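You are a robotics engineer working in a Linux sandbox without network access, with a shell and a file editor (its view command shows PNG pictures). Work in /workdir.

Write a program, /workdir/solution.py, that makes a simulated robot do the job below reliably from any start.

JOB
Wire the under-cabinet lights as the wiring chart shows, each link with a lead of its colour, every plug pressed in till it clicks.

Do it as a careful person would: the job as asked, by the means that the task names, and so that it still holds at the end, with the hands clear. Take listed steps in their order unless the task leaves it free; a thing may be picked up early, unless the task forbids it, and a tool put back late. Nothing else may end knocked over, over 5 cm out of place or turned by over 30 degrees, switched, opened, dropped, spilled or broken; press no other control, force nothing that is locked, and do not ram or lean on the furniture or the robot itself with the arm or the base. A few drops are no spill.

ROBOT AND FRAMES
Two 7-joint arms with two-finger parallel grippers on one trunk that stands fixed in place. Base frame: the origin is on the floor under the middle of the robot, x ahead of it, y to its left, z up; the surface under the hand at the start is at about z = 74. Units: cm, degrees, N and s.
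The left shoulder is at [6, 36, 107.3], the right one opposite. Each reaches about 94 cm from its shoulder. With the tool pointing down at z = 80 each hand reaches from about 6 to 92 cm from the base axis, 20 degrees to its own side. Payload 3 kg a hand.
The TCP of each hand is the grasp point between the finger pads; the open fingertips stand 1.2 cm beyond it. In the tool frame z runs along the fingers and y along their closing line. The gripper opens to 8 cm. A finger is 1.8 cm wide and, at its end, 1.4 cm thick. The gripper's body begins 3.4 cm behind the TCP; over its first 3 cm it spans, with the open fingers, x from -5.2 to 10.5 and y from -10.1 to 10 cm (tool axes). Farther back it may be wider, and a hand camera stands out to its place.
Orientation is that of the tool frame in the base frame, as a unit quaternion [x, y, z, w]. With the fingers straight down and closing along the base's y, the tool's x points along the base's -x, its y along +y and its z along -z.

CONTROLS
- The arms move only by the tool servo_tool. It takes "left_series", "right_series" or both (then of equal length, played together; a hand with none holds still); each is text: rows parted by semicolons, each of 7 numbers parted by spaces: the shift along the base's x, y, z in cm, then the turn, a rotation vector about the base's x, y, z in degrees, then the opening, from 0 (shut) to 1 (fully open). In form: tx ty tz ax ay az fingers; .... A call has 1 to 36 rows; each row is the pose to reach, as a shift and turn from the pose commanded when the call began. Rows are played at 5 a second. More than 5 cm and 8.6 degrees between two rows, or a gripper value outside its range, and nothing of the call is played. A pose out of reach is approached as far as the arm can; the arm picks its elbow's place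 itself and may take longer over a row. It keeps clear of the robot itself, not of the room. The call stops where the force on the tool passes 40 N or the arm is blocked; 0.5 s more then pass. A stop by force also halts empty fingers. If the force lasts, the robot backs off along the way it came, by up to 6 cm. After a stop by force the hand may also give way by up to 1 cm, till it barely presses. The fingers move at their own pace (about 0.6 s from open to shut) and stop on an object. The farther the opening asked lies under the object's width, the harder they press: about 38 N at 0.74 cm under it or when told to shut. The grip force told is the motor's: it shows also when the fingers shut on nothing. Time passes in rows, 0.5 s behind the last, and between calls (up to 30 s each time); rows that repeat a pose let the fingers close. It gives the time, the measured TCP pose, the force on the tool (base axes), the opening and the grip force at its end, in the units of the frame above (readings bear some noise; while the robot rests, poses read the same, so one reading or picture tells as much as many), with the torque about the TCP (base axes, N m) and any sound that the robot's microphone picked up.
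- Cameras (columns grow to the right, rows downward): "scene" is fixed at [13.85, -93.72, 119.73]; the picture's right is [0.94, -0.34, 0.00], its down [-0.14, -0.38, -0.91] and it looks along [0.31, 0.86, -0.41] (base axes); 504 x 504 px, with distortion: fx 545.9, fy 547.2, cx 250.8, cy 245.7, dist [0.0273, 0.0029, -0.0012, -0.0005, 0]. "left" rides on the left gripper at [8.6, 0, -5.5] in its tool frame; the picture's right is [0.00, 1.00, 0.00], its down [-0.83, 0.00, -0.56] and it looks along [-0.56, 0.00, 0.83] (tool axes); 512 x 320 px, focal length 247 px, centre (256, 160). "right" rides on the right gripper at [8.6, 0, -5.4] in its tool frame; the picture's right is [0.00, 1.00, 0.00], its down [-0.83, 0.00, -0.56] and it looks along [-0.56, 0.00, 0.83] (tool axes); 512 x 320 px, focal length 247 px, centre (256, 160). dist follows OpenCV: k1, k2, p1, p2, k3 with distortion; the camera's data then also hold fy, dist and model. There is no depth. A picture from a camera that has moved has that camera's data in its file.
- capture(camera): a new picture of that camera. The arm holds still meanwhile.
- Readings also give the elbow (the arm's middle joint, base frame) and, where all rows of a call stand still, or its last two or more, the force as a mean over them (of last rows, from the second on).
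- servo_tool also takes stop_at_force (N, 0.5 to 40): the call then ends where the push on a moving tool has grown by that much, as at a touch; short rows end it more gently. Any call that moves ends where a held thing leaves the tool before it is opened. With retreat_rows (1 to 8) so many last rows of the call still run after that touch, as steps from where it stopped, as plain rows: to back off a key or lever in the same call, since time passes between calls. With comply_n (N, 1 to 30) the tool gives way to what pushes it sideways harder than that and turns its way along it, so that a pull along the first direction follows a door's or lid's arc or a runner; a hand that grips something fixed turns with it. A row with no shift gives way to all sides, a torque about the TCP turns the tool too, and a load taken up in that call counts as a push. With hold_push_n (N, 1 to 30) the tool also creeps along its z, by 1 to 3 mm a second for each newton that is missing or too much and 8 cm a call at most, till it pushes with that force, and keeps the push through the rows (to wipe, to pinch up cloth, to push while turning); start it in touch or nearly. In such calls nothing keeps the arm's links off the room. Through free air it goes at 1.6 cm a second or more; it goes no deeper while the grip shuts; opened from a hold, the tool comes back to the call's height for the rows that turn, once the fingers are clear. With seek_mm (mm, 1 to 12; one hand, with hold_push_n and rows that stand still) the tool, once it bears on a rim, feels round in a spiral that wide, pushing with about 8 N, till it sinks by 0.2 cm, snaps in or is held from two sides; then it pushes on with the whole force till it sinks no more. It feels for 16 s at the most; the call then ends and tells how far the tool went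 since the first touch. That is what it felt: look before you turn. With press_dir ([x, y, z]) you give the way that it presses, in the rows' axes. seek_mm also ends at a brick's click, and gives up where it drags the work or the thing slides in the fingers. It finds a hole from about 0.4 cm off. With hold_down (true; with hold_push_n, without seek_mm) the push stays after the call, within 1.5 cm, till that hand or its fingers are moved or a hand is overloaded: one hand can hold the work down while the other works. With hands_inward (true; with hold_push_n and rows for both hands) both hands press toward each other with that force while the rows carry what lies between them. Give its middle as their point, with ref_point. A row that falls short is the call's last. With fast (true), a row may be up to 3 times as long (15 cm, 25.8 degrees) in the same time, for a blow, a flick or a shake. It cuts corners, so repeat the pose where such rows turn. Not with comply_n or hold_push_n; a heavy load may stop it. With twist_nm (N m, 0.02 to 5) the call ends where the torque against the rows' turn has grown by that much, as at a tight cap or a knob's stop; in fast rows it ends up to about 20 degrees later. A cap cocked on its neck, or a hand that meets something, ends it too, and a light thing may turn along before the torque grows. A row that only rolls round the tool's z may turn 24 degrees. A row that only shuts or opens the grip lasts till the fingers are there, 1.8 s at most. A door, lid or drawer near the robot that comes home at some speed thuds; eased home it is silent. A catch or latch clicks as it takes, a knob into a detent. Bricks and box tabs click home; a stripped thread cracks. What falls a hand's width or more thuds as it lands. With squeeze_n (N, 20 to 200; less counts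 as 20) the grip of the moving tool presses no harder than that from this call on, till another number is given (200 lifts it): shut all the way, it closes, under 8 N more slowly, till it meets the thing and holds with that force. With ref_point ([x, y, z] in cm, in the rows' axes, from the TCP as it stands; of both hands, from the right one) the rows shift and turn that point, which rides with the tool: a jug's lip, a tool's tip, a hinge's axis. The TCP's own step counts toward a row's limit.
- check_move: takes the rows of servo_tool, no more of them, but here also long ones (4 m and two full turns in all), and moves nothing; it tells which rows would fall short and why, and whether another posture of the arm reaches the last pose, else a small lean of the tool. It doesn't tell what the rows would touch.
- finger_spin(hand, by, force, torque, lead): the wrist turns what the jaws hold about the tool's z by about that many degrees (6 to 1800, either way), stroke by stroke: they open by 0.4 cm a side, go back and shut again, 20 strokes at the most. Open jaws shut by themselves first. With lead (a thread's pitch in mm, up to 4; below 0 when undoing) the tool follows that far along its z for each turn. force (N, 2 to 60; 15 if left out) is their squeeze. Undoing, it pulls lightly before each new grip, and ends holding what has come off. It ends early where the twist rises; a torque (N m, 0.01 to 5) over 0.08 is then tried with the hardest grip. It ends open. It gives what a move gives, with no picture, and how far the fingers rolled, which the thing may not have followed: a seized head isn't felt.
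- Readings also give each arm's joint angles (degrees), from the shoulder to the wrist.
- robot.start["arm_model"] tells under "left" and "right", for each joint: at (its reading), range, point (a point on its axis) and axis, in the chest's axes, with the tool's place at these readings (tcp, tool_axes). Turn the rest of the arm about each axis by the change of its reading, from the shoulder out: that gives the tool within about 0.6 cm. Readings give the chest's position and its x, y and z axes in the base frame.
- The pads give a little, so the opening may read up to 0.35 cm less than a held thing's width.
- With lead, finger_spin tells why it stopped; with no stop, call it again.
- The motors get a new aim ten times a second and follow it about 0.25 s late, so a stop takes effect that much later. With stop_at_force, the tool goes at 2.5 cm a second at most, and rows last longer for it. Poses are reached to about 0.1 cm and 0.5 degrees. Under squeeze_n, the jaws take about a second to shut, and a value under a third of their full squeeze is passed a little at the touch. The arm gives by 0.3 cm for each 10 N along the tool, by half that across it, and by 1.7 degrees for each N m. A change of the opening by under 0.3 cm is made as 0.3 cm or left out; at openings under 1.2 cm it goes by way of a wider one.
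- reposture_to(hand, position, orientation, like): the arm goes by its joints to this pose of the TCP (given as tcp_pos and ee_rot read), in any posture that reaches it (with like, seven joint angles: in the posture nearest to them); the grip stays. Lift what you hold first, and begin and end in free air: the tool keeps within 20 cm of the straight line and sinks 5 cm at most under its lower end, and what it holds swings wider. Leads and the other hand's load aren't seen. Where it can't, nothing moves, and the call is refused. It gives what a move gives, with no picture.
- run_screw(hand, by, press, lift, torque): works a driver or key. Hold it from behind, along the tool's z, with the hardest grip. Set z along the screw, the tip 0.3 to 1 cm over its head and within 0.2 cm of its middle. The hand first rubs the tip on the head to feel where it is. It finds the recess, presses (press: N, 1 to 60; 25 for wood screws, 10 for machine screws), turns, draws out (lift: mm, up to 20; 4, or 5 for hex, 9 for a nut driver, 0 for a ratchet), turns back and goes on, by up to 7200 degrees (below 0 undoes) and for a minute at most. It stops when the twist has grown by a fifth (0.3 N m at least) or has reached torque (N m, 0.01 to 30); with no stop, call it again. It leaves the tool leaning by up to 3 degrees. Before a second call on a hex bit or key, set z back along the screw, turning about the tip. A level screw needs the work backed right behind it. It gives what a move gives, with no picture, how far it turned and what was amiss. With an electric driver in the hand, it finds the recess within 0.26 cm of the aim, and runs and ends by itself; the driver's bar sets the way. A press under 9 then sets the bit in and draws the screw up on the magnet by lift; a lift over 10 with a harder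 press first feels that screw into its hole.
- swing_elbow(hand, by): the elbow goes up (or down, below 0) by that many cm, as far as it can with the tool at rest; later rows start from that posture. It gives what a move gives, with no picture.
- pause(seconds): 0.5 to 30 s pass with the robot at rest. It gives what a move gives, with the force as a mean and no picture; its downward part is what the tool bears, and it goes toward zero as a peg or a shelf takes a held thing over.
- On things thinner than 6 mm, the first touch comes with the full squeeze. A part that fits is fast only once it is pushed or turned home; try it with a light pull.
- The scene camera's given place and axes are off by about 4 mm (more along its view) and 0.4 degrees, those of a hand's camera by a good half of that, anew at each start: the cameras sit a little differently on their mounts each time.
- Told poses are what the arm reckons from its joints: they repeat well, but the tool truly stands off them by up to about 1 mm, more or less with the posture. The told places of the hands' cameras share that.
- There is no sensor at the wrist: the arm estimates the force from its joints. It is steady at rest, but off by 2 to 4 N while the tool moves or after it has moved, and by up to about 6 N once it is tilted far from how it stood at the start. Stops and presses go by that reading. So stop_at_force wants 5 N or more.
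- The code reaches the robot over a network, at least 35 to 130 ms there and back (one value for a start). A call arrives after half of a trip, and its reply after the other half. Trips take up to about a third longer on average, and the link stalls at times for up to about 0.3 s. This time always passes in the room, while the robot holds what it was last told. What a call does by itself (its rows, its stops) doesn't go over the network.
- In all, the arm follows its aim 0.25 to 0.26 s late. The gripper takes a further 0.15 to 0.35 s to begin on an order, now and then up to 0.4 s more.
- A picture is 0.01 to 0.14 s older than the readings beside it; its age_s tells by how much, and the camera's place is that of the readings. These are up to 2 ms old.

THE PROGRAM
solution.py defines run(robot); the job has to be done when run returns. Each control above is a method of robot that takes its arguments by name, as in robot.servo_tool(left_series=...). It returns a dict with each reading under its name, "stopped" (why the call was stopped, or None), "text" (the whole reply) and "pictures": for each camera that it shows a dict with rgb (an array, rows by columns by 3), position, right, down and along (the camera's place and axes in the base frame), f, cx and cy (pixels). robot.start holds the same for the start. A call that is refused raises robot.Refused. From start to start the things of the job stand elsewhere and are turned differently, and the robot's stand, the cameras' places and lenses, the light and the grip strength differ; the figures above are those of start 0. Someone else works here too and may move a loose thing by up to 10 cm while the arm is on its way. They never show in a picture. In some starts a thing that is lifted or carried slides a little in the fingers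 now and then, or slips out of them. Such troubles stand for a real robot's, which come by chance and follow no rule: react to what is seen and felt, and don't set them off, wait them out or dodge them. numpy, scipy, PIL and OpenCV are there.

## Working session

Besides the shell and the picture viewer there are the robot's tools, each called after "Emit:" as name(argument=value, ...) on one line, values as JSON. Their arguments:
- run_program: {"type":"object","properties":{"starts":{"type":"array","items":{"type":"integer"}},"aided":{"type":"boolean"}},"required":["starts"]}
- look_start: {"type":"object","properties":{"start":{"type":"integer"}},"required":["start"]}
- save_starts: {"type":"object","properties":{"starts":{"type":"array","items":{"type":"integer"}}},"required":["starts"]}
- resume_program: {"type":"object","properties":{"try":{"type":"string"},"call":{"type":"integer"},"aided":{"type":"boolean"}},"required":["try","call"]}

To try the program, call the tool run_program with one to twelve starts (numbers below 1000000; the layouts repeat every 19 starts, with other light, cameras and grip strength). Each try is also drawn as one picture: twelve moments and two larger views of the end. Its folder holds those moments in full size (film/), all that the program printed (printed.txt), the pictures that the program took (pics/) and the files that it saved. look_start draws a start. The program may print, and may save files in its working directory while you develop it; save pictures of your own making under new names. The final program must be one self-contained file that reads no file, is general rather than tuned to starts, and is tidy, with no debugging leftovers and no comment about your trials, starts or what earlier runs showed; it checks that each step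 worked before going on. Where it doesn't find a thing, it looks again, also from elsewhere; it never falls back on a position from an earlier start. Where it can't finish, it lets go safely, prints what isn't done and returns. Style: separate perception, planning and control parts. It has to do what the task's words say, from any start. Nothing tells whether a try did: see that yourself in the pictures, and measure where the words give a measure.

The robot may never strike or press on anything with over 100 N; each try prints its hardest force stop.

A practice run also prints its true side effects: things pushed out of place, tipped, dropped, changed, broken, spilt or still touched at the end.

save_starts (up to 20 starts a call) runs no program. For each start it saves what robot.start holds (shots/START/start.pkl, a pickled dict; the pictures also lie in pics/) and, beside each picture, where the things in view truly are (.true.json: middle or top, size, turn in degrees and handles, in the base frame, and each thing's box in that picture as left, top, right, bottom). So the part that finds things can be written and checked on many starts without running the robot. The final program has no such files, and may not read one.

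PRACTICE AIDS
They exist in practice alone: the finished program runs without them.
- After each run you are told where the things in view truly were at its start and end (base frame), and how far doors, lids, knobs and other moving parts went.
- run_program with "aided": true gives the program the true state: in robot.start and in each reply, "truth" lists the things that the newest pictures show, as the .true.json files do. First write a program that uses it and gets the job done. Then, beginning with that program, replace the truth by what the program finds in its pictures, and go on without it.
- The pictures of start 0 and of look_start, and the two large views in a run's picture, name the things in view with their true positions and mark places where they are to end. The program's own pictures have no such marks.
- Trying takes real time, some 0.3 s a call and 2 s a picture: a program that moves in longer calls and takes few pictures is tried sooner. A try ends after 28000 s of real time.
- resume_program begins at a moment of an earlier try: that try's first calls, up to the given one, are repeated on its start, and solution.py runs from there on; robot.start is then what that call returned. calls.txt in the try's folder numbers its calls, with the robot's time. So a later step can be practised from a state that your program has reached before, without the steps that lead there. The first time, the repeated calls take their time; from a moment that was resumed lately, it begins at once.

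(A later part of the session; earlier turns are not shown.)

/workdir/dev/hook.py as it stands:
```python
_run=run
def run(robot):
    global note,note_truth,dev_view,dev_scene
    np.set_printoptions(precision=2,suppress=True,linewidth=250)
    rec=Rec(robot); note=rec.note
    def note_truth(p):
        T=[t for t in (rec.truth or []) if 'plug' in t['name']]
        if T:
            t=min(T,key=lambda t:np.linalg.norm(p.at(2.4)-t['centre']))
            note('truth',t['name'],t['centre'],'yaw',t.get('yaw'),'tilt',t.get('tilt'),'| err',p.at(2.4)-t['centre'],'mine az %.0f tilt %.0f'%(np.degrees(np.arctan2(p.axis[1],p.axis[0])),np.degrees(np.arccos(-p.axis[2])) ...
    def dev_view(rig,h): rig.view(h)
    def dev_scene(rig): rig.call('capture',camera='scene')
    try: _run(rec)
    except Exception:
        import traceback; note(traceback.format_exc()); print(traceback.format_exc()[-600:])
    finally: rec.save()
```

```bash
cd /workdir && ls dev dev/old && wc -l dev/p*.py && cat dev/build.py
```

```text
dev:
base0.py
build.py
hook.py
land.py
load.py
old
p0_model.py
p1_percept.py
p2_plan.py
p3_control.py
p4_job.py
rec.py
resume.py
st.py
tr.py
vp.py
vs.py
vu.py
vv.py

dev/old:
p0_model.py
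p1_percept.py
p2_plan.py
p3_control.py
p4_job.py
v010
v011
v015
v021
v028
v031
v036
v037
  243 dev/p0_model.py
  418 dev/p1_percept.py
  483 dev/p2_plan.py
  116 dev/p3_control.py
  476 dev/p4_job.py
 1736 total
import sys,glob,re
s=''.join(open(f).read() for f in sorted(glob.glob('/workdir/dev/p[0-9]_*.py')))
if 'final' in sys.argv:
    s=s.replace('def note(*words):\n    pass\n\n\n','')
    s=re.sub(r'(?m)^ +(note|note_truth|dev_view|dev_scene)\(.*\n','',s)
else:
    s+='\n'+open('/workdir/dev/rec.py').read()+open('/workdir/dev/hook.py').read()
    for a in sys.argv[1:]: s+='\n'+(open(a).read() if a.endswith('.py') else a)+'\n'
open('/workdir/solution.py','w').write(s); compile(s,'solution.py','exec'); print(len(s.split('\n')),'lines')
```

```bash
cd /workdir && cat dev/p4_job.py
```

```text
# ======================================================================================================
# The job
# ======================================================================================================

def note(*words):
    pass


class Wiring:
    """Finds the board and the leads, and plugs one lead after the other in."""

    STEPS, PATIENCE = 60, 12        # at most so many steps in all, and so many in vain for one plug

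    def __init__(self, robot):
        self.rig = Rig(robot)
        self.planner = Planner(self.rig.arms)
        self.board = None
        self.loose = []             # plugs last seen lying on the table
        self.survey_due = False     # whether they may have been moved since
        self.seated = {}            # socket -> plug
        self.failures = dict.fromkeys(COLOURS, 0)       # steps since a plug of each colour last went in
        self.parked = set()
        self.inspection_due = False

    # ------------------------------------------------------------------------------------ getting about

    def obstacles(self, without=(), cords=()):
        def kept(plug):
            return all(plug.gap(other) > 1.2 for other in without)

        pairs = [(self.seated[a], self.seated[b]) for _, a, b in LINKS if {a, b} <= set(self.seated)]
        loose = list(filter(kept, self.loose))
        return Obstacles(self.board, filter(kept, self.seated.values()), loose,
                         [cord_between(*pair) for pair in pairs + pair_up(loose)] + list(cords))

    def rise(self, hand):
        """Up to where the arm may swing freely; where the straight way is out of reach, toward the hand's own side."""
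        self.unhook(hand)
        for share in (0.0, 0.4, 0.8):
            pose = self.rig.pose(hand)
            pose[:2, 3] += share * ([48.0, 15.0 * SIDE[hand]] - pose[:2, 3])
            if pose[2, 3] < GATE_Z - 3:
                self.rig.follow(hand, [at_height(pose, max(pose[2, 3], LOOSE_CARRY_Z)), gate_over(pose)])
            if self.rig.pose(hand)[2, 3] > LOOSE_CARRY_Z - 1:
                return
        raise Setback(f"the {hand} hand cannot rise")

    def unhook(self, hand):
        """Gently up from among the cords. A hand that catches on one goes down again and slips out another way."""
        start = self.rig.pose(hand)
        if start[2, 3] > LOOSE_CARRY_Z - 1:
            return
        for aside in ((0, 0, 0), (-9, 0, 0), (-3, 7, 0), (-3, -7, 0), (9, 0, 0)):
            pose = start @ make_pose(aside, np.eye(3))
            pose = at_height(pose, max(pose[2, 3], start[2, 3]))
            stopped = self.rig.follow(hand, [pose, at_height(pose, GATE_Z - 5)], step=1.5, stop_at_force=12)
            if "force" not in (stopped or ""):
                return
            note("HOOKED", aside)
            self.rig.follow(hand, [at_height(self.rig.pose(hand), start[2, 3]), start], step=1.5, stop_at_force=12)

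    def park(self, hand):
        if hand not in self.parked:
            self.rise(hand)
            place = make_pose([32.0, 62.0 * SIDE[hand], GATE_Z + 6], turn("z", 45 * SIDE[hand]) @ DOWN)
            self.rig.reposture(hand, place, [-45.0, -25.0, 0.0, 140.0, 0.0, 60.0, 0.0])
            self.parked.add(hand)

    def enter(self, entry, path, obstacles):
        """Bring a hand to its gate, with the other one parked. Tells whether it can follow a path from there."""
        rig, hand = self.rig, entry.hand
        self.park(HANDS[1 - HANDS.index(hand)])
        self.rise(hand)
        self.parked.discard(hand)
        try:
            rig.reposture(hand, entry.gate, entry.joints, halvings=1)
        except Setback:
            return False
        rig.opening[hand] = FULL_WIDTH
        return (self.planner.can_follow(hand, rig.joints(hand), [entry.gate, *path], obstacles)
                and rig.in_reach(hand, path))

    def look(self, poses, hands=HANDS):
        """Pictures from those of the viewpoints that are in reach."""
        obstacles, views = self.obstacles(), []
        for entry in self.planner.tours(sorted(hands, key=self.parked.__contains__), poses, obstacles):
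            if self.enter(entry, poses, obstacles):
                for pose in poses:
                    self.rig.go(entry.hand, [pose])
                    views.append(self.rig.view(entry.hand))
                return views
        half = len(poses) // 2
        return self.look(poses[:half], hands) + self.look(poses[half:], hands) if half else []

    # ------------------------------------------------------------------------------------ finding things

    def locate_board(self):
        """Find the board, fit it to its sockets with both hands' cameras, and note the leads before it."""
        overviews = []
        for attempt, y in enumerate((0.0, -20.0, 20.0, -8.0, 8.0)):
            self.park("left")
            self.rise("right")
            self.parked.discard("right")
            lookout = make_pose([42.0, y, GATE_Z], turn("y", -10) @ DOWN)
            self.rig.reposture("right", lookout, [35, 10, 0, 125, 0, 60, 35])
            overviews.append(self.rig.view("right"))
            self.board = find_board(overviews)
            if self.board:
                self.planner.variety = 0.5 * attempt
                views = [view for hand in HANDS[::-1] for view in
                         self.look(self.socket_viewpoints(SIDE[hand]) + self.table_viewpoints(SIDE[hand]), [hand])]
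                self.board = refine_board(self.board, views, self.rig.mounts)
            if self.board:
                return self.note_loose(views)
        raise Setback("the board and its sockets are not to be seen")

    def socket_viewpoints(self, side):
        middle, end = (4.0, 15.0) if side > 0 else (-14.0, -27.0)
        at, nearer = self.board.point, self.planner.chance(1)[0]
        return [viewpoint(at((7, middle, 4)), -35 * side, 60 + 5 * nearer, 22 - nearer),
                viewpoint(at((8, middle + 4 * side, 4)), 0, 80, 23 - nearer),
                viewpoint(at((7, end, 4)), 35 * side, 62 + 5 * nearer, 21 - nearer)]

    def table_viewpoints(self, side):
        shift = self.planner.chance(2) * [3, -4]
        return [viewpoint(self.board.point((-14 + shift[0], (y + shift[1]) * side, 0)), 0, elevation, 34)
                for y, elevation in ((33, 82), (11, 70))]

    def board_viewpoints(self, side):
        return [viewpoint(self.board.point((5, y * side, 5)), azimuth * side, elevation, 27)
                for y, azimuth, elevation in ((27, 25, 42), (20, -25, 50), (3, 20, 38))]

    def note_loose(self, views, around=None):
        """Note the plugs that lie on the worktop, or on the part of it around a place."""
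        low, high = to_outer(self.board.pose, standing_box(WORKTOP))
        if around is not None:
            low, high = np.maximum(low, around - 11), np.minimum(high, around + 11)
        if (high - low)[:2].min() > 2:
            found = [plug for colour in COLOURS for plug in find_plugs(views, self.board, colour, low, high, True)]
            self.loose = distinct([plug for plug in found if plug.score > 0.68]
                                  + [plug for plug in self.loose if box_distance(plug.centre, low, high) > 0])
        note("loose", [(p.colour, p.centre[:2].round(1).tolist(), round(float(p.score), 2)) for p in self.loose])

    def survey(self):
        views = [view for side in (-1, 1) for view in self.look(self.table_viewpoints(side))]
        self.note_loose(views)
        self.survey_due = False
        return views

    def free_plugs(self, views, colour, low, high):
        """The plugs of a colour within a box, in any pose, that are not in a socket."""
        obstacles = self.obstacles()

        def free(plug):
            return obstacles.distance(plug.centre[None], obstacles.boxes)[0] > 0.15 and all(
                np.linalg.norm((plug.centre - other.centre) / [1.3, 1.3, 4.0]) > 1 for other in self.seated.values())

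        low = np.r_[low[:2], self.board.place[2] + 0.4]
        plugs = [plug for plug in find_plugs(views, self.board, colour, low, high, False)
                 if plug.score > 0.62 and free(plug)]
        plugs = distinct([refine_plug(views, self.board, plug, False) for plug in plugs[:8]])
        note("free", [(to_inner(self.board.pose, [p.centre])[0].round(1).tolist(), p.axis.round(2).tolist(), round(p.roll), round(p.score, 2)) for p in plugs if p.score > 0.5])
        return [plug for plug in plugs if credit(plug) > 0.67 and free(plug)]

    def look_around(self, colour, target, lift):
        """The free plugs of a colour around a place, and pictures of them, taken from above the cords' arches."""
        bearing, views = self.planner.jitter(10), []
        for angles in (((-50, 52), (0, 45), (50, 52), (0, 80)), ((-75, 68), (0, 92), (75, 68), (0, 110))):
            if len(views) < 3:
                views += self.look([viewpoint(target, azimuth + bearing, elevation, 22 + elevation / 10 + lift)
                                    for azimuth, elevation in angles])
        if len(views) < 2:
            return [], views
        self.note_loose(views, target)
        return self.free_plugs(views, colour, target - [14, 16, 0], target + [14, 16, 8]), views

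    def leads_unplugged(self, colour):
        return sum(link[0] == colour and not self.taken(link) for link in LINKS)

    def resting_leads(self, colour):
        """The loose leads of a colour, each with the number of others that lie on it."""
        leads = pair_up(self.loose)
        return [(lead, sum(covers(other, lead) for other in leads)) for lead in leads if lead[0].colour == colour]

    def find_tethered(self, colour, socket):
        """The free plug of the lead whose other plug sits in this socket, or None, and pictures that show it."""
        seated, alone = self.seated[socket], not self.leads_unplugged(colour)
        for offset, lift in (((-6.0, 0.0, -2.5), 0.0), ((2.0, 0.0, 0.0), 1.0)):
            plugs, views = self.look_around(colour, self.board.point(np.add(SOCKETS[socket], offset)), lift)
            for plug in sorted(plugs, key=credit, reverse=True):
                if alone and plug.gap(seated) < CORD_LENGTH or hangs_on(views, self.board, plug, seated):
                    return plug, views
        return None, []

    def find_stray(self, colour, views, known):
        """Up to two plugs of a lead that does not lie as leads at rest do, and pictures that show them."""
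        def stray(plugs):
            return [plug for plug in plugs if all(plug.gap(other) > 1.2 for other in known)]

        views = views + [view for side in (-1, 1) for view in self.look(self.board_viewpoints(side))]
        low, high = to_outer(self.board.pose, [(WORKTOP[0], WORKTOP[2], 0), (CHART_FOOT + 3, WORKTOP[3], 10)])
        lying = [plug for plug in self.loose if plug.colour == colour]
        for guess in distinct(stray(self.free_plugs(views, colour, low, high) + lying))[:4]:
            plugs, views = self.look_around(colour, guess.centre, 2.0 * (guess.centre[0] > self.board.place[0]))
            if stray(plugs):
                return sorted(stray(plugs), key=guess.gap)[:2], views
        return [], []

    def find_loose(self, colour, socket):
        """Plugs of an unplugged lead, each facing the way its cord bends, and pictures of them. A stray comes first."""
        random = self.planner.random.random
        views = self.survey() if self.survey_due or not self.resting_leads(colour) else []
        leads = self.resting_leads(colour)
        doubted = views and self.planner.variety * random() > 0.8
        if not leads or doubted or views and len(leads) < self.leads_unplugged(colour) and random() < 0.7:
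            known = [] if doubted else [plug for lead, _ in leads for plug in lead]
            plugs, views = self.find_stray(colour, views, known)
            cords = [trace_cord(views, self.board, plug) for plug in plugs]
            if plugs:
                return [plug.facing(cord[15] - cord[4]) for plug, cord in zip(plugs, cords)], views
        if not leads:
            raise Setback(f"no loose {colour} lead is to be seen")
        costs = [np.linalg.norm((lead[0].centre + lead[1].centre) / 2 - self.board.socket(socket)) / 30 + 2 * covered
                 for lead, covered in leads]
        (one, other), _ = leads[np.argmin(costs + 2 * self.planner.chance(len(leads)))]
        return [one.facing(other.centre - one.centre), other.facing(one.centre - other.centre)], []

    def inspect(self):
        """Look at the sockets, and forget the plugs that are not in them."""
        views = [view for side in (-1, 1) for view in self.look(self.board_viewpoints(side))]
        self.inspection_due = False
        self.seated = {socket: plug for socket, plug in self.seated.items() if not is_missing(views, self.board, plug)}
        note("inspect", len(views), list(self.seated))

    # ------------------------------------------------------------------------------------ handling a plug

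    def approach(self, transfers):
        """Bring a hand over its plug, in the best way that the arm can follow. Gives that way, or None."""
        obstacles = self.obstacles()
        for transfer in cheapest_first(transfers)[:8]:
            if self.enter(transfer.entry, [transfer.hover, transfer.frame @ transfer.grip, *transfer.carry], obstacles):
                note("transfer", transfer.entry.hand, round(transfer.entry.cost, 2), "slant", round(np.degrees(np.arctan2(-transfer.grip[0, 2], transfer.grip[2, 2]))), "offset", transfer.grip[0, 3], "droll", round(float(np.degrees(np.arccos(np.clip(transfer.frame[:3, 1] @ transfer.plug.frame()[:3, 1], -1, 1))))), "grasp z", transfer.hover[:3, 2].round(2), "end z", transfer.carry[-1][:3, 2].round(2), len(transfers), "goal y", transfer.goal.frame()[:3, 1].round(2), "lean", round(np.degrees(np.arccos(np.clip(-(transfer.home @ np.linalg.inv(transfer.grip))[2, 2], -1, 1)))))
                self.rig.go(transfer.entry.hand, [transfer.hover])
                return transfer
        return None

    def aim(self, transfer, views):
        """The plug's frame after a last look from the hand that is to take it."""
        plug, newest = transfer.plug, self.rig.view(transfer.entry.hand)
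        seen = refine_plug(views + [newest], self.board, plug, plug.lying)
        score, seen_from = plug_scores([newest], self.board, seen.colour, seen.centre, seen.axis)
        note("hover", seen.centre - plug.centre, seen.axis - plug.axis, round(seen.score, 2), round(float(score), 2), round(float(seen_from), 2))
        note_truth(seen)
        if score < 0.45 and (seen_from > 0.6 or not views):
            raise Setback("the plug is no longer where it was")
        closing = unit(transfer.frame[:3, 1] - seen.axis * (transfer.frame[:3, 1] @ seen.axis))
        return make_pose(seen.at(0), np.c_[np.cross(closing, seen.axis), closing, seen.axis])

    def grasp(self, hand, frame, grip):
        """Shut the fingers on what lies in this frame."""
        rig, tool = self.rig, frame @ grip
        rig.opening[hand] = APPROACH_WIDTH
        rig.go(hand, [backed_off(frame, tool, distance) for distance in (6.0, 3.0)], step=2.0)
        rig.follow(hand, [tool], step=0.5, stop_at_force=8)
        if pose_gap(rig.pose(hand), tool)[0] > 0.6:
            raise Setback("something is in the fingers' way")
        rig.set_fingers(hand, 0.0)

    def check_hold(self, hand):
        if not self.rig.holds_plug(hand):
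            raise Setback("the fingers hold no plug")

    def push_anew(self, hand, pose, force):
        """Grip a plug that stands in its socket anew, which frees it of side loads, and push it down with a force."""
        rig = self.rig
        rig.set_fingers(hand, RELEASE_WIDTH)
        rig.follow(hand, [pose], step=0.2, angle=1.0, stop_at_force=12)
        if pose_gap(rig.pose(hand), pose)[0] > 0.25:
            rig.follow(hand, [pose], step=0.2, angle=1.0, stop_at_force=12)
        rig.set_fingers(hand, 0.0)
        if rig.holds_plug(hand):
            rig.follow(hand, [shifted(pose, -3.4 * UP)], step=0.12, stop_at_force=force)
        note("regrip", (self.rig.pose(hand)[:3, 3] - pose[:3, 3]).round(2), self.rig.sounds.count("snap"))

    def press_home(self, transfer):
        """Feel for the socket, press the plug in till it clicks, and then once more: it clicks just short of home.

        A plug that leans would jam or twist under a firm push, so it is first drawn upright in the socket's mouth.
        """
        rig, hand, snaps = self.rig, transfer.entry.hand, self.rig.sounds.count("snap")

        def clicked():
            return rig.sounds.count("snap") > snaps

        sank = rig.seek(hand, 12 if transfer.leans else 25)
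        note("seek", (rig.pose(hand)[:3, 3] - transfer.home[:3, 3]).round(2), "turned", pose_gap(rig.pose(hand), transfer.home)[1].round(1), "w", rig.width(hand), sank, clicked())
        if not sank and not clicked():
            raise Setback("the plug does not find its socket")
        if transfer.leans and not clicked():
            upright = at_height(transfer.near_home(-0.2, 0.0), rig.pose(hand)[2, 3] - 0.3)
            rig.follow(hand, [upright, shifted(upright, -2.8 * UP)], step=0.12, stop_at_force=32)
            note("righted", (rig.pose(hand)[:3, 3] - transfer.home[:3, 3]).round(2), clicked())
        for deeper in (0.15, 0.35, 0.0):
            if not clicked():
                self.check_hold(hand)
                self.push_anew(hand, transfer.near_home(deeper, 0.75), 34)
        if not clicked():
            raise Setback("the plug does not go home")
        self.push_anew(hand, transfer.near_home(0.15, 0.3), 22)

    def put_back(self, hand, way):
        """Carry a held plug back along the way that it came."""
        way = subdivide([way[0], *way], 1.0, 6.0)
        distance, angle = pose_gap(self.rig.pose(hand), np.array(way))
        back = way[np.argmin(distance + angle / 10)::-1]
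        if len(back) < 3 or not self.rig.follow(hand, back[:-2], step=2.5):
            self.rig.follow(hand, back[-2:], step=0.5, stop_at_force=8)

    def let_go(self, hand, grip):
        rig = self.rig
        rig.set_fingers(hand, max(RELEASE_WIDTH, rig.width(hand) + 0.6))
        pose = rig.pose(hand)
        frame = pose @ np.linalg.inv(grip)
        rig.follow(hand, [backed_off(frame, pose, 2.0), backed_off(frame, pose, 6.0)], step=1.5, stop_at_force=12)
        self.rise(hand)

    def plug_in(self, transfer, frame, socket):
        """Take the plug in this frame to a socket and press it in, or else put it back. The hand ends clear."""
        rig, hand, way = self.rig, transfer.entry.hand, []
        try:
            self.grasp(hand, frame, transfer.grip)
            self.check_hold(hand)
            way = [rig.pose(hand), shifted(rig.pose(hand), 2.0 * UP), *transfer.carry[1:]]
            rig.go(hand, way[1:2], step=0.4)
            self.check_hold(hand)
            self.loose = [plug for plug in self.loose if plug.gap(transfer.plug) > 1.2]
            self.seated.pop(socket, None)
            rig.go(hand, way[2:], step=2.5)
            self.check_hold(hand)
            dev_view(self.rig, hand)
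            self.press_home(transfer)
            self.seated[socket] = transfer.goal
        except Setback:
            if way and rig.holds_plug(hand):
                self.put_back(hand, way)
            raise
        finally:
            self.let_go(hand, transfer.grip)

    # ------------------------------------------------------------------------------------ mending a bad lie

    def lay_out(self, plug):
        """Lift a loose lead by its cord and draw it out in free room before the board."""
        self.survey_due = True
        _, views = self.look_around(plug.colour, plug.at(RELIEF_END + 4) * [1, 1, 0] + plug.centre[2] * UP, 0.0)
        cord = trace_cord(views, self.board, plug)
        note("LAY OUT", to_inner(self.board.pose, cord[::4]).round(1).tolist())
        own = [other for other in self.loose if other.colour == plug.colour and other.gap(plug) < 8]
        obstacles = self.obstacles(own)
        transfer = self.approach(self.planner.lay_downs(plug, cord, obstacles))
        if not transfer:
            raise Setback("no way is found to take the lead")
        hand = transfer.entry.hand
        try:
            self.grasp(hand, shifted(transfer.frame, -0.4 * UP), transfer.grip)
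            self.rig.go(hand, transfer.carry, step=2.0)
        finally:
            self.let_go(hand, transfer.grip)

    def reseat(self, socket, free):
        """Pull a lead's only seated plug, lift the lead and plug it in again, so that its free plug lands anew."""
        seated, self.inspection_due = self.seated[socket], True
        if free:
            seated = seated.facing(unit((free.centre - seated.centre) * [1, 1, 0]) + 0.5 * seated.frame()[:3, 1])
        free = free or Plug(seated.colour, seated.centre + 7 * seated.frame()[:3, 1] - 4 * UP, seated.axis)
        note("RESEAT", seated.frame()[:3, 1].round(2))
        at_plug, at_socket = self.obstacles([seated, free], [tether(seated, free)[4:]]), self.obstacles([seated, free])
        transfer = self.approach(self.planner.transfers(seated, socket, at_plug, at_socket, False))
        if not transfer:
            raise Setback("no way is found to take the lead")
        self.plug_in(transfer, transfer.frame, socket)
        self.loose = [plug for plug in self.loose if plug.gap(free) > 1.2]

    # ------------------------------------------------------------------------------------ the links

    def taken(self, link):
        return [socket for socket in link[1:] if socket in self.seated]

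    def open_links(self):
        return [link for link in LINKS if len(self.taken(link)) < 2]

    def begin_link(self, colour, socket):
        """Bring a plug of an unplugged lead into a socket, or else lay that lead out where this can be done."""
        plugs, views = self.find_loose(colour, socket)
        transfer = self.failures[colour] % 4 != 3 and self.approach(
            [transfer for plug in plugs for transfer in
             self.planner.transfers(plug, socket, self.obstacles([plug]), self.obstacles(plugs), False)])
        if transfer:
            self.plug_in(transfer, self.aim(transfer, views), socket)
            self.loose = [plug for plug in self.loose if all(plug.gap(taken) > 1.2 for taken in plugs)]
        else:
            self.lay_out(plugs[0])

    def approach_tethered(self, plug, taken, socket):
        at_plug, at_socket = self.obstacles([plug], [tether(self.seated[taken], plug)]), self.obstacles([plug])
        return self.approach(self.planner.transfers(plug, socket, at_plug, at_socket, True))

    def finish_link(self, colour, taken, empty):
        """Bring the free plug of a half-done link into its socket, if need be by way of a rest, or let it land anew."""
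        plug, views = self.find_tethered(colour, taken)
        note_truth(plug) if plug else None
        if plug and self.failures[colour] % 4 != 3:
            transfer, rest = self.approach_tethered(plug, taken, empty), RESTS.get(empty)
            if transfer:
                return self.plug_in(transfer, self.aim(transfer, views), empty)
            if self.failures[colour] > 1 and rest and rest not in self.seated:
                transfer = self.approach_tethered(plug, taken, rest)
            if transfer:
                note("REST")
                self.plug_in(transfer, self.aim(transfer, views), rest)
                transfer = self.approach_tethered(self.seated.pop(rest), taken, empty)
                if not transfer:
                    raise Setback("no way is found to take the plug from its rest")
                return self.plug_in(transfer, transfer.frame, empty)
        self.reseat(taken, plug)

    def next_link(self):
        """The link to work on. A half-done one comes first, so that the plugs of like leads are not mixed up."""
        def urgency(link):
            covered = min((covered for _, covered in self.resting_leads(link[0])), default=1)
            return 2 * self.failures[link[0]] // self.PATIENCE, not self.taken(link), covered

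        links = [link for link in self.open_links() if self.failures[link[0]] < self.PATIENCE]
        return min(links, key=urgency, default=None)

    def advance(self, link):
        """Do the next step of a link. Each failure varies the next plan more."""
        colour, taken, before, pops = link[0], self.taken(link), len(self.seated), self.rig.sounds.count("pop")
        self.planner.variety = min(0.4 * self.failures[colour], 2.0)
        note("=====", link, self.failures[colour])
        try:
            if taken:
                self.finish_link(colour, taken[0], link[2] if taken[0] == link[1] else link[1])
            else:
                self.begin_link(colour, link[1])
        except Setback as setback:
            self.survey_due = True
            print(f"The {colour} link needs another try: {setback}.")
            note("SETBACK", setback)
            dev_scene(self.rig)
        self.inspection_due |= self.rig.sounds.count("pop") > pops
        self.failures[colour] = 0 if len(self.seated) > before else self.failures[colour] + 1

    def work(self):
        try:
            self.locate_board()
            for _ in range(self.STEPS):
                if self.inspection_due or not self.next_link():
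                    self.inspect()
                if not self.next_link():
                    break
                self.advance(self.next_link())
        except Setback as setback:
            print(setback)
        for hand in HANDS:
            try:
                self.park(hand)
            except Setback as setback:
                print(setback)
        for colour, first, second in self.open_links():
            print(f"Not done: the {colour} link between {first} and {second}.")


def run(robot):
    Wiring(robot).work()
```

```bash
cd /workdir && cat dev/p0_model.py
```

```text
"""Wire the under-cabinet lights: six leads, each plugged into the two sockets that the chart names.

Parts: the model of the things, perception, planning, control, and the job that ties them together.
Lengths are in cm, angles in degrees, and poses are 4 x 4 matrices in the base frame.
"""
import itertools
import re
from dataclasses import dataclass

import cv2
import numpy as np
from scipy import ndimage
from scipy.optimize import least_squares
from scipy.spatial.transform import Rotation

# ======================================================================================================
# Model: the chart, the board, a lead and the hand
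# ======================================================================================================

HANDS = ("left", "right")
SIDE = {"left": 1.0, "right": -1.0}
TABLE_Z = 74.0
UP = np.array([0.0, 0.0, 1.0])

# The chart's links. The first socket of each is in the front row; the crowded hub is served first.
LINKS = (
    ("white", "hub 2", "range IN"),
    ("white", "hub 1", "sink IN"),
    ("white", "hub 3", "nook IN"),
    ("red", "dimmer OUT", "hub IN"),
    ("black", "driver OUT", "dimmer IN"),
    ("blue", "corner IN", "range OUT"),
)
COLOURS = ("white", "red", "black", "blue")

# Board frame: origin on the table under the middle of the front edge, x to the back, y to the left.
SOCKETS = {
    "driver OUT": (3.85, 27.44, 4.8),
    "dimmer IN": (3.85, 20.28, 4.4),
    "dimmer OUT": (3.85, 13.68, 4.4),
    "hub IN": (3.85, 5.85, 4.4),
    "hub 1": (3.85, 1.65, 4.4),
    "hub 2": (3.85, -2.52, 4.4),
    "hub 3": (3.85, -6.70, 4.4),
    "nook IN": (3.85, -15.18, 3.8),
    "corner IN": (3.85, -29.12, 3.8),
    "sink IN": (11.85, 6.96, 3.8),
    "range IN": (11.85, -6.94, 3.8),
    "range OUT": (11.85, -32.88, 3.8),
}
PLAIN_SOCKETS = ("dimmer IN", "dimmer OUT", "nook IN", "corner IN", "sink IN", "range IN", "range OUT")

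# Boxes (x from, x to, y from, y to, top) with their shade.
PLATE = (0.0, 16.6, -40.0, 40.0, 1.6)
DEVICES = (
    ((1.05, 5.75, 25.5, 29.9, 4.8), "dark"),
    ((1.05, 5.75, 29.9, 37.2, 4.8), "mixed"),
    ((1.05, 5.55, 12.05, 21.8, 4.4), "light"),
    ((1.05, 5.55, -8.8, 8.0, 4.4), "dark"),
    ((1.6, 5.1, -16.6, -13.8, 3.8), "light"),
    ((0.7, 6.3, -22.5, -16.9, 3.8), "light"),
    ((1.6, 5.1, -30.5, -27.8, 3.8), "light"),
    ((0.7, 6.3, -36.4, -30.8, 3.8), "light"),
    ((9.5, 13.1, 5.2, 34.7, 3.8), "light"),
    ((9.5, 13.1, -34.7, -5.2, 3.8), "light"),
    ((15.1, 16.7, -40.0, 40.0, 4.5), "dark"),
)
WORKTOP = (-29.0, -0.5, -54.0, 54.0, 1.5)      # the room before the board in which loose plugs lie
KNOB = (2.7, 5.1, 15.7, 18.2, 4.9)
NEIGHBOUR = (-28.0, 30.0, -120.0, -54.0, 9.0)   # the next workplace on the bench, with its parts
CHART_FOOT, CHART_LEAN, CHART_TOP, CHART_HALF_WIDTH = 17.5, 31.0, 27.5, 32.0

# A plug, measured back from its tip, and its cord.
PIN_END, BODY_END, RELIEF_END = 1.0, 3.6, 4.8
BODY_MIDDLE = (PIN_END + BODY_END) / 2
BODY_HALF, CORD_RADIUS, CORD_LENGTH, PLUG_SPACING = 0.65, 0.23, 25.0, 4.5

# Boxes of the hand in the tool frame (lower corner, upper corner).
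HAND_BOXES = (
    ((-2.5, -10.1, -5.5), (2.5, 10.1, -3.4)),
    ((-3.2, -10.1, -12.6), (3.2, 10.1, -5.5)),
    ((-5.25, -1.7, -8.2), (-2.0, 1.7, -4.6)),
    ((7.6, -1.2, -7.4), (10.5, 1.2, -4.9)),
    ((3.2, -0.5, -10.0), (8.4, 0.5, -7.2)),
)


def finger_boxes(width):
    """Boxes of both fingers in the tool frame at this opening."""
    half = width / 2
    one = (((-0.9, half, -1.0), (0.9, half + 1.45, 1.2)), ((-1.05, half + 0.3, -3.4), (1.05, half + 2.6, -1.0)))
    other = tuple(((a[0], -b[1], a[2]), (b[0], -a[1], b[2])) for a, b in one)
    return one + other


# ======================================================================================================
# Geometry
# ======================================================================================================

def unit(v):
    v = np.asarray(v, float)
    return v / np.maximum(np.linalg.norm(v, axis=-1, keepdims=True), 1e-9)


def turn(axis, degrees):
    """Rotation matrices about an axis, given as a letter or as vectors."""
    axis = np.eye(3)["xyz".index(axis)] if isinstance(axis, str) else unit(axis)
    vectors = axis * np.radians(np.asarray(degrees, float))[..., None]
    return Rotation.from_rotvec(vectors.reshape(-1, 3)).as_matrix().reshape(vectors.shape + (3,))


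def rotation_vector(matrices):
    """Rotation vectors, in degrees."""
    vectors = Rotation.from_matrix(matrices.reshape(-1, 3, 3)).as_rotvec(degrees=True)
    return vectors.reshape(matrices.shape[:-1])


def transposed(matrices):
    return np.swapaxes(matrices, -1, -2)


def make_pose(position, rotation):
    position, rotation = np.asarray(position, float), np.asarray(rotation, float)
    pose = np.zeros(np.broadcast_shapes(position.shape[:-1], rotation.shape[:-2]) + (4, 4))
    pose[..., :3, :3], pose[..., :3, 3], pose[..., 3, 3] = rotation, position, 1.0
    return pose


def shifted(pose, by):
    return make_pose(pose[..., :3, 3] + by, pose[..., :3, :3])


def to_outer(pose, points):
    """Points given in the frame of a pose, in the frame that the pose is given in."""
    return np.asarray(points, float) @ transposed(pose[..., :3, :3]) + pose[..., None, :3, 3]


def to_inner(pose, points):
    return (np.asarray(points, float) - pose[..., None, :3, 3]) @ pose[..., :3, :3]


def pose_gap(a, b):
    """Distance and angle between poses."""
    cosine = ((a[..., :3, :3] * b[..., :3, :3]).sum((-1, -2)) - 1) / 2
    return np.linalg.norm(a[..., :3, 3] - b[..., :3, 3], axis=-1), np.degrees(np.arccos(np.clip(cosine, -1, 1)))


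def blend(a, b, share):
    """The pose at a share of the straight way from a to b."""
    vector = rotation_vector(b[..., :3, :3] @ transposed(a[..., :3, :3]))
    rotation = turn(vector, np.linalg.norm(vector, axis=-1) * share) @ a[..., :3, :3]
    return make_pose(a[..., :3, 3] * (1 - share) + b[..., :3, 3] * share, rotation)


def subdivide(poses, step, angle):
    """Poses along a path (first axis), without its start, at most a step and an angle apart."""
    fine = []
    for a, b in zip(poses[:-1], poses[1:]):
        distance, rotation = pose_gap(a, b)
        count = int(max(1, np.ceil(max(np.max(distance) / step, np.max(rotation) / angle))))
        fine += [blend(a, b, (k + 1) / count) for k in range(count)]
    return fine


def box_corners(low, high):
    return np.array(list(itertools.product(*zip(low, high))), float)


def box_distance(points, low, high):
    """Signed distance of points from a box."""
    gap = np.maximum(np.asarray(low, points.dtype) - points, points - np.asarray(high, points.dtype))
    return np.sqrt((np.maximum(gap, 0) ** 2).sum(-1)) + np.minimum(gap.max(-1), 0)


def standing_box(box):
    """Lower and upper corner of a box that stands on the table."""
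    return (box[0], box[2], 0.0), (box[1], box[3], box[4])


def across(axis):
    """Two directions square to an axis; the second is level."""
    level = unit(np.cross(UP, axis) + [0.0, 1e-6, 0.0])
    return np.cross(level, axis), level


DOWN = np.diag([-1.0, 1.0, -1.0])


@dataclass(eq=False)
class Plug:
    """A plug: the middle of its body, the direction to its tip, and how far it is rolled from level."""
    colour: str
    centre: np.ndarray
    axis: np.ndarray
    roll: float = 0.0
    score: float = 1.0

    def frame(self, roll=0.0):
        """The frame at the tip: z along the plug, y square to a face, or rolled on by an angle."""
        return make_pose(self.at(0), np.c_[np.array(across(self.axis)).T, self.axis] @ turn("z", self.roll + roll))

    def with_pose(self, centre, axis, roll):
        """This plug moved a little, and rolled on by an angle."""
        face, (steep, level) = self.frame(roll)[:3, 1], across(axis)
        return Plug(self.colour, centre, axis, np.degrees(np.arctan2(-face @ steep, face @ level)), self.score)

    def rolled(self, angle):
        return Plug(self.colour, self.centre, self.axis, self.roll + angle, self.score)

    def facing(self, direction, step=90.0):
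        """This plug, rolled by whole steps so that its frame's y looks most nearly in a direction."""
        x, y, _ = direction @ self.frame()[:3, :3]
        return self.rolled(step * np.round(np.degrees(np.arctan2(-x, y)) / step))

    def gap(self, other):
        return np.linalg.norm(self.centre - other.centre)

    def at(self, back):
        """Points on the axis, measured back from the tip."""
        return self.centre + np.multiply.outer(BODY_MIDDLE - np.asarray(back, float), self.axis)

    @property
    def lying(self):
        return abs(self.axis[2]) < 0.14 and self.centre[2] < TABLE_Z + BODY_HALF + 0.35


class Board:
    """The board with the devices, at a pose."""

    def __init__(self, x, y, z, yaw):
        self.place = np.array([x, y, z, yaw], float)
        self.pose = make_pose([x, y, z], turn("z", yaw))

    def point(self, local):
        return to_outer(self.pose, [local])[0]

    def socket(self, name):
        return self.point(SOCKETS[name])

    def seated_plug(self, colour, name):
        return Plug(colour, self.socket(name) + (BODY_MIDDLE - PIN_END) * UP, -UP)
```

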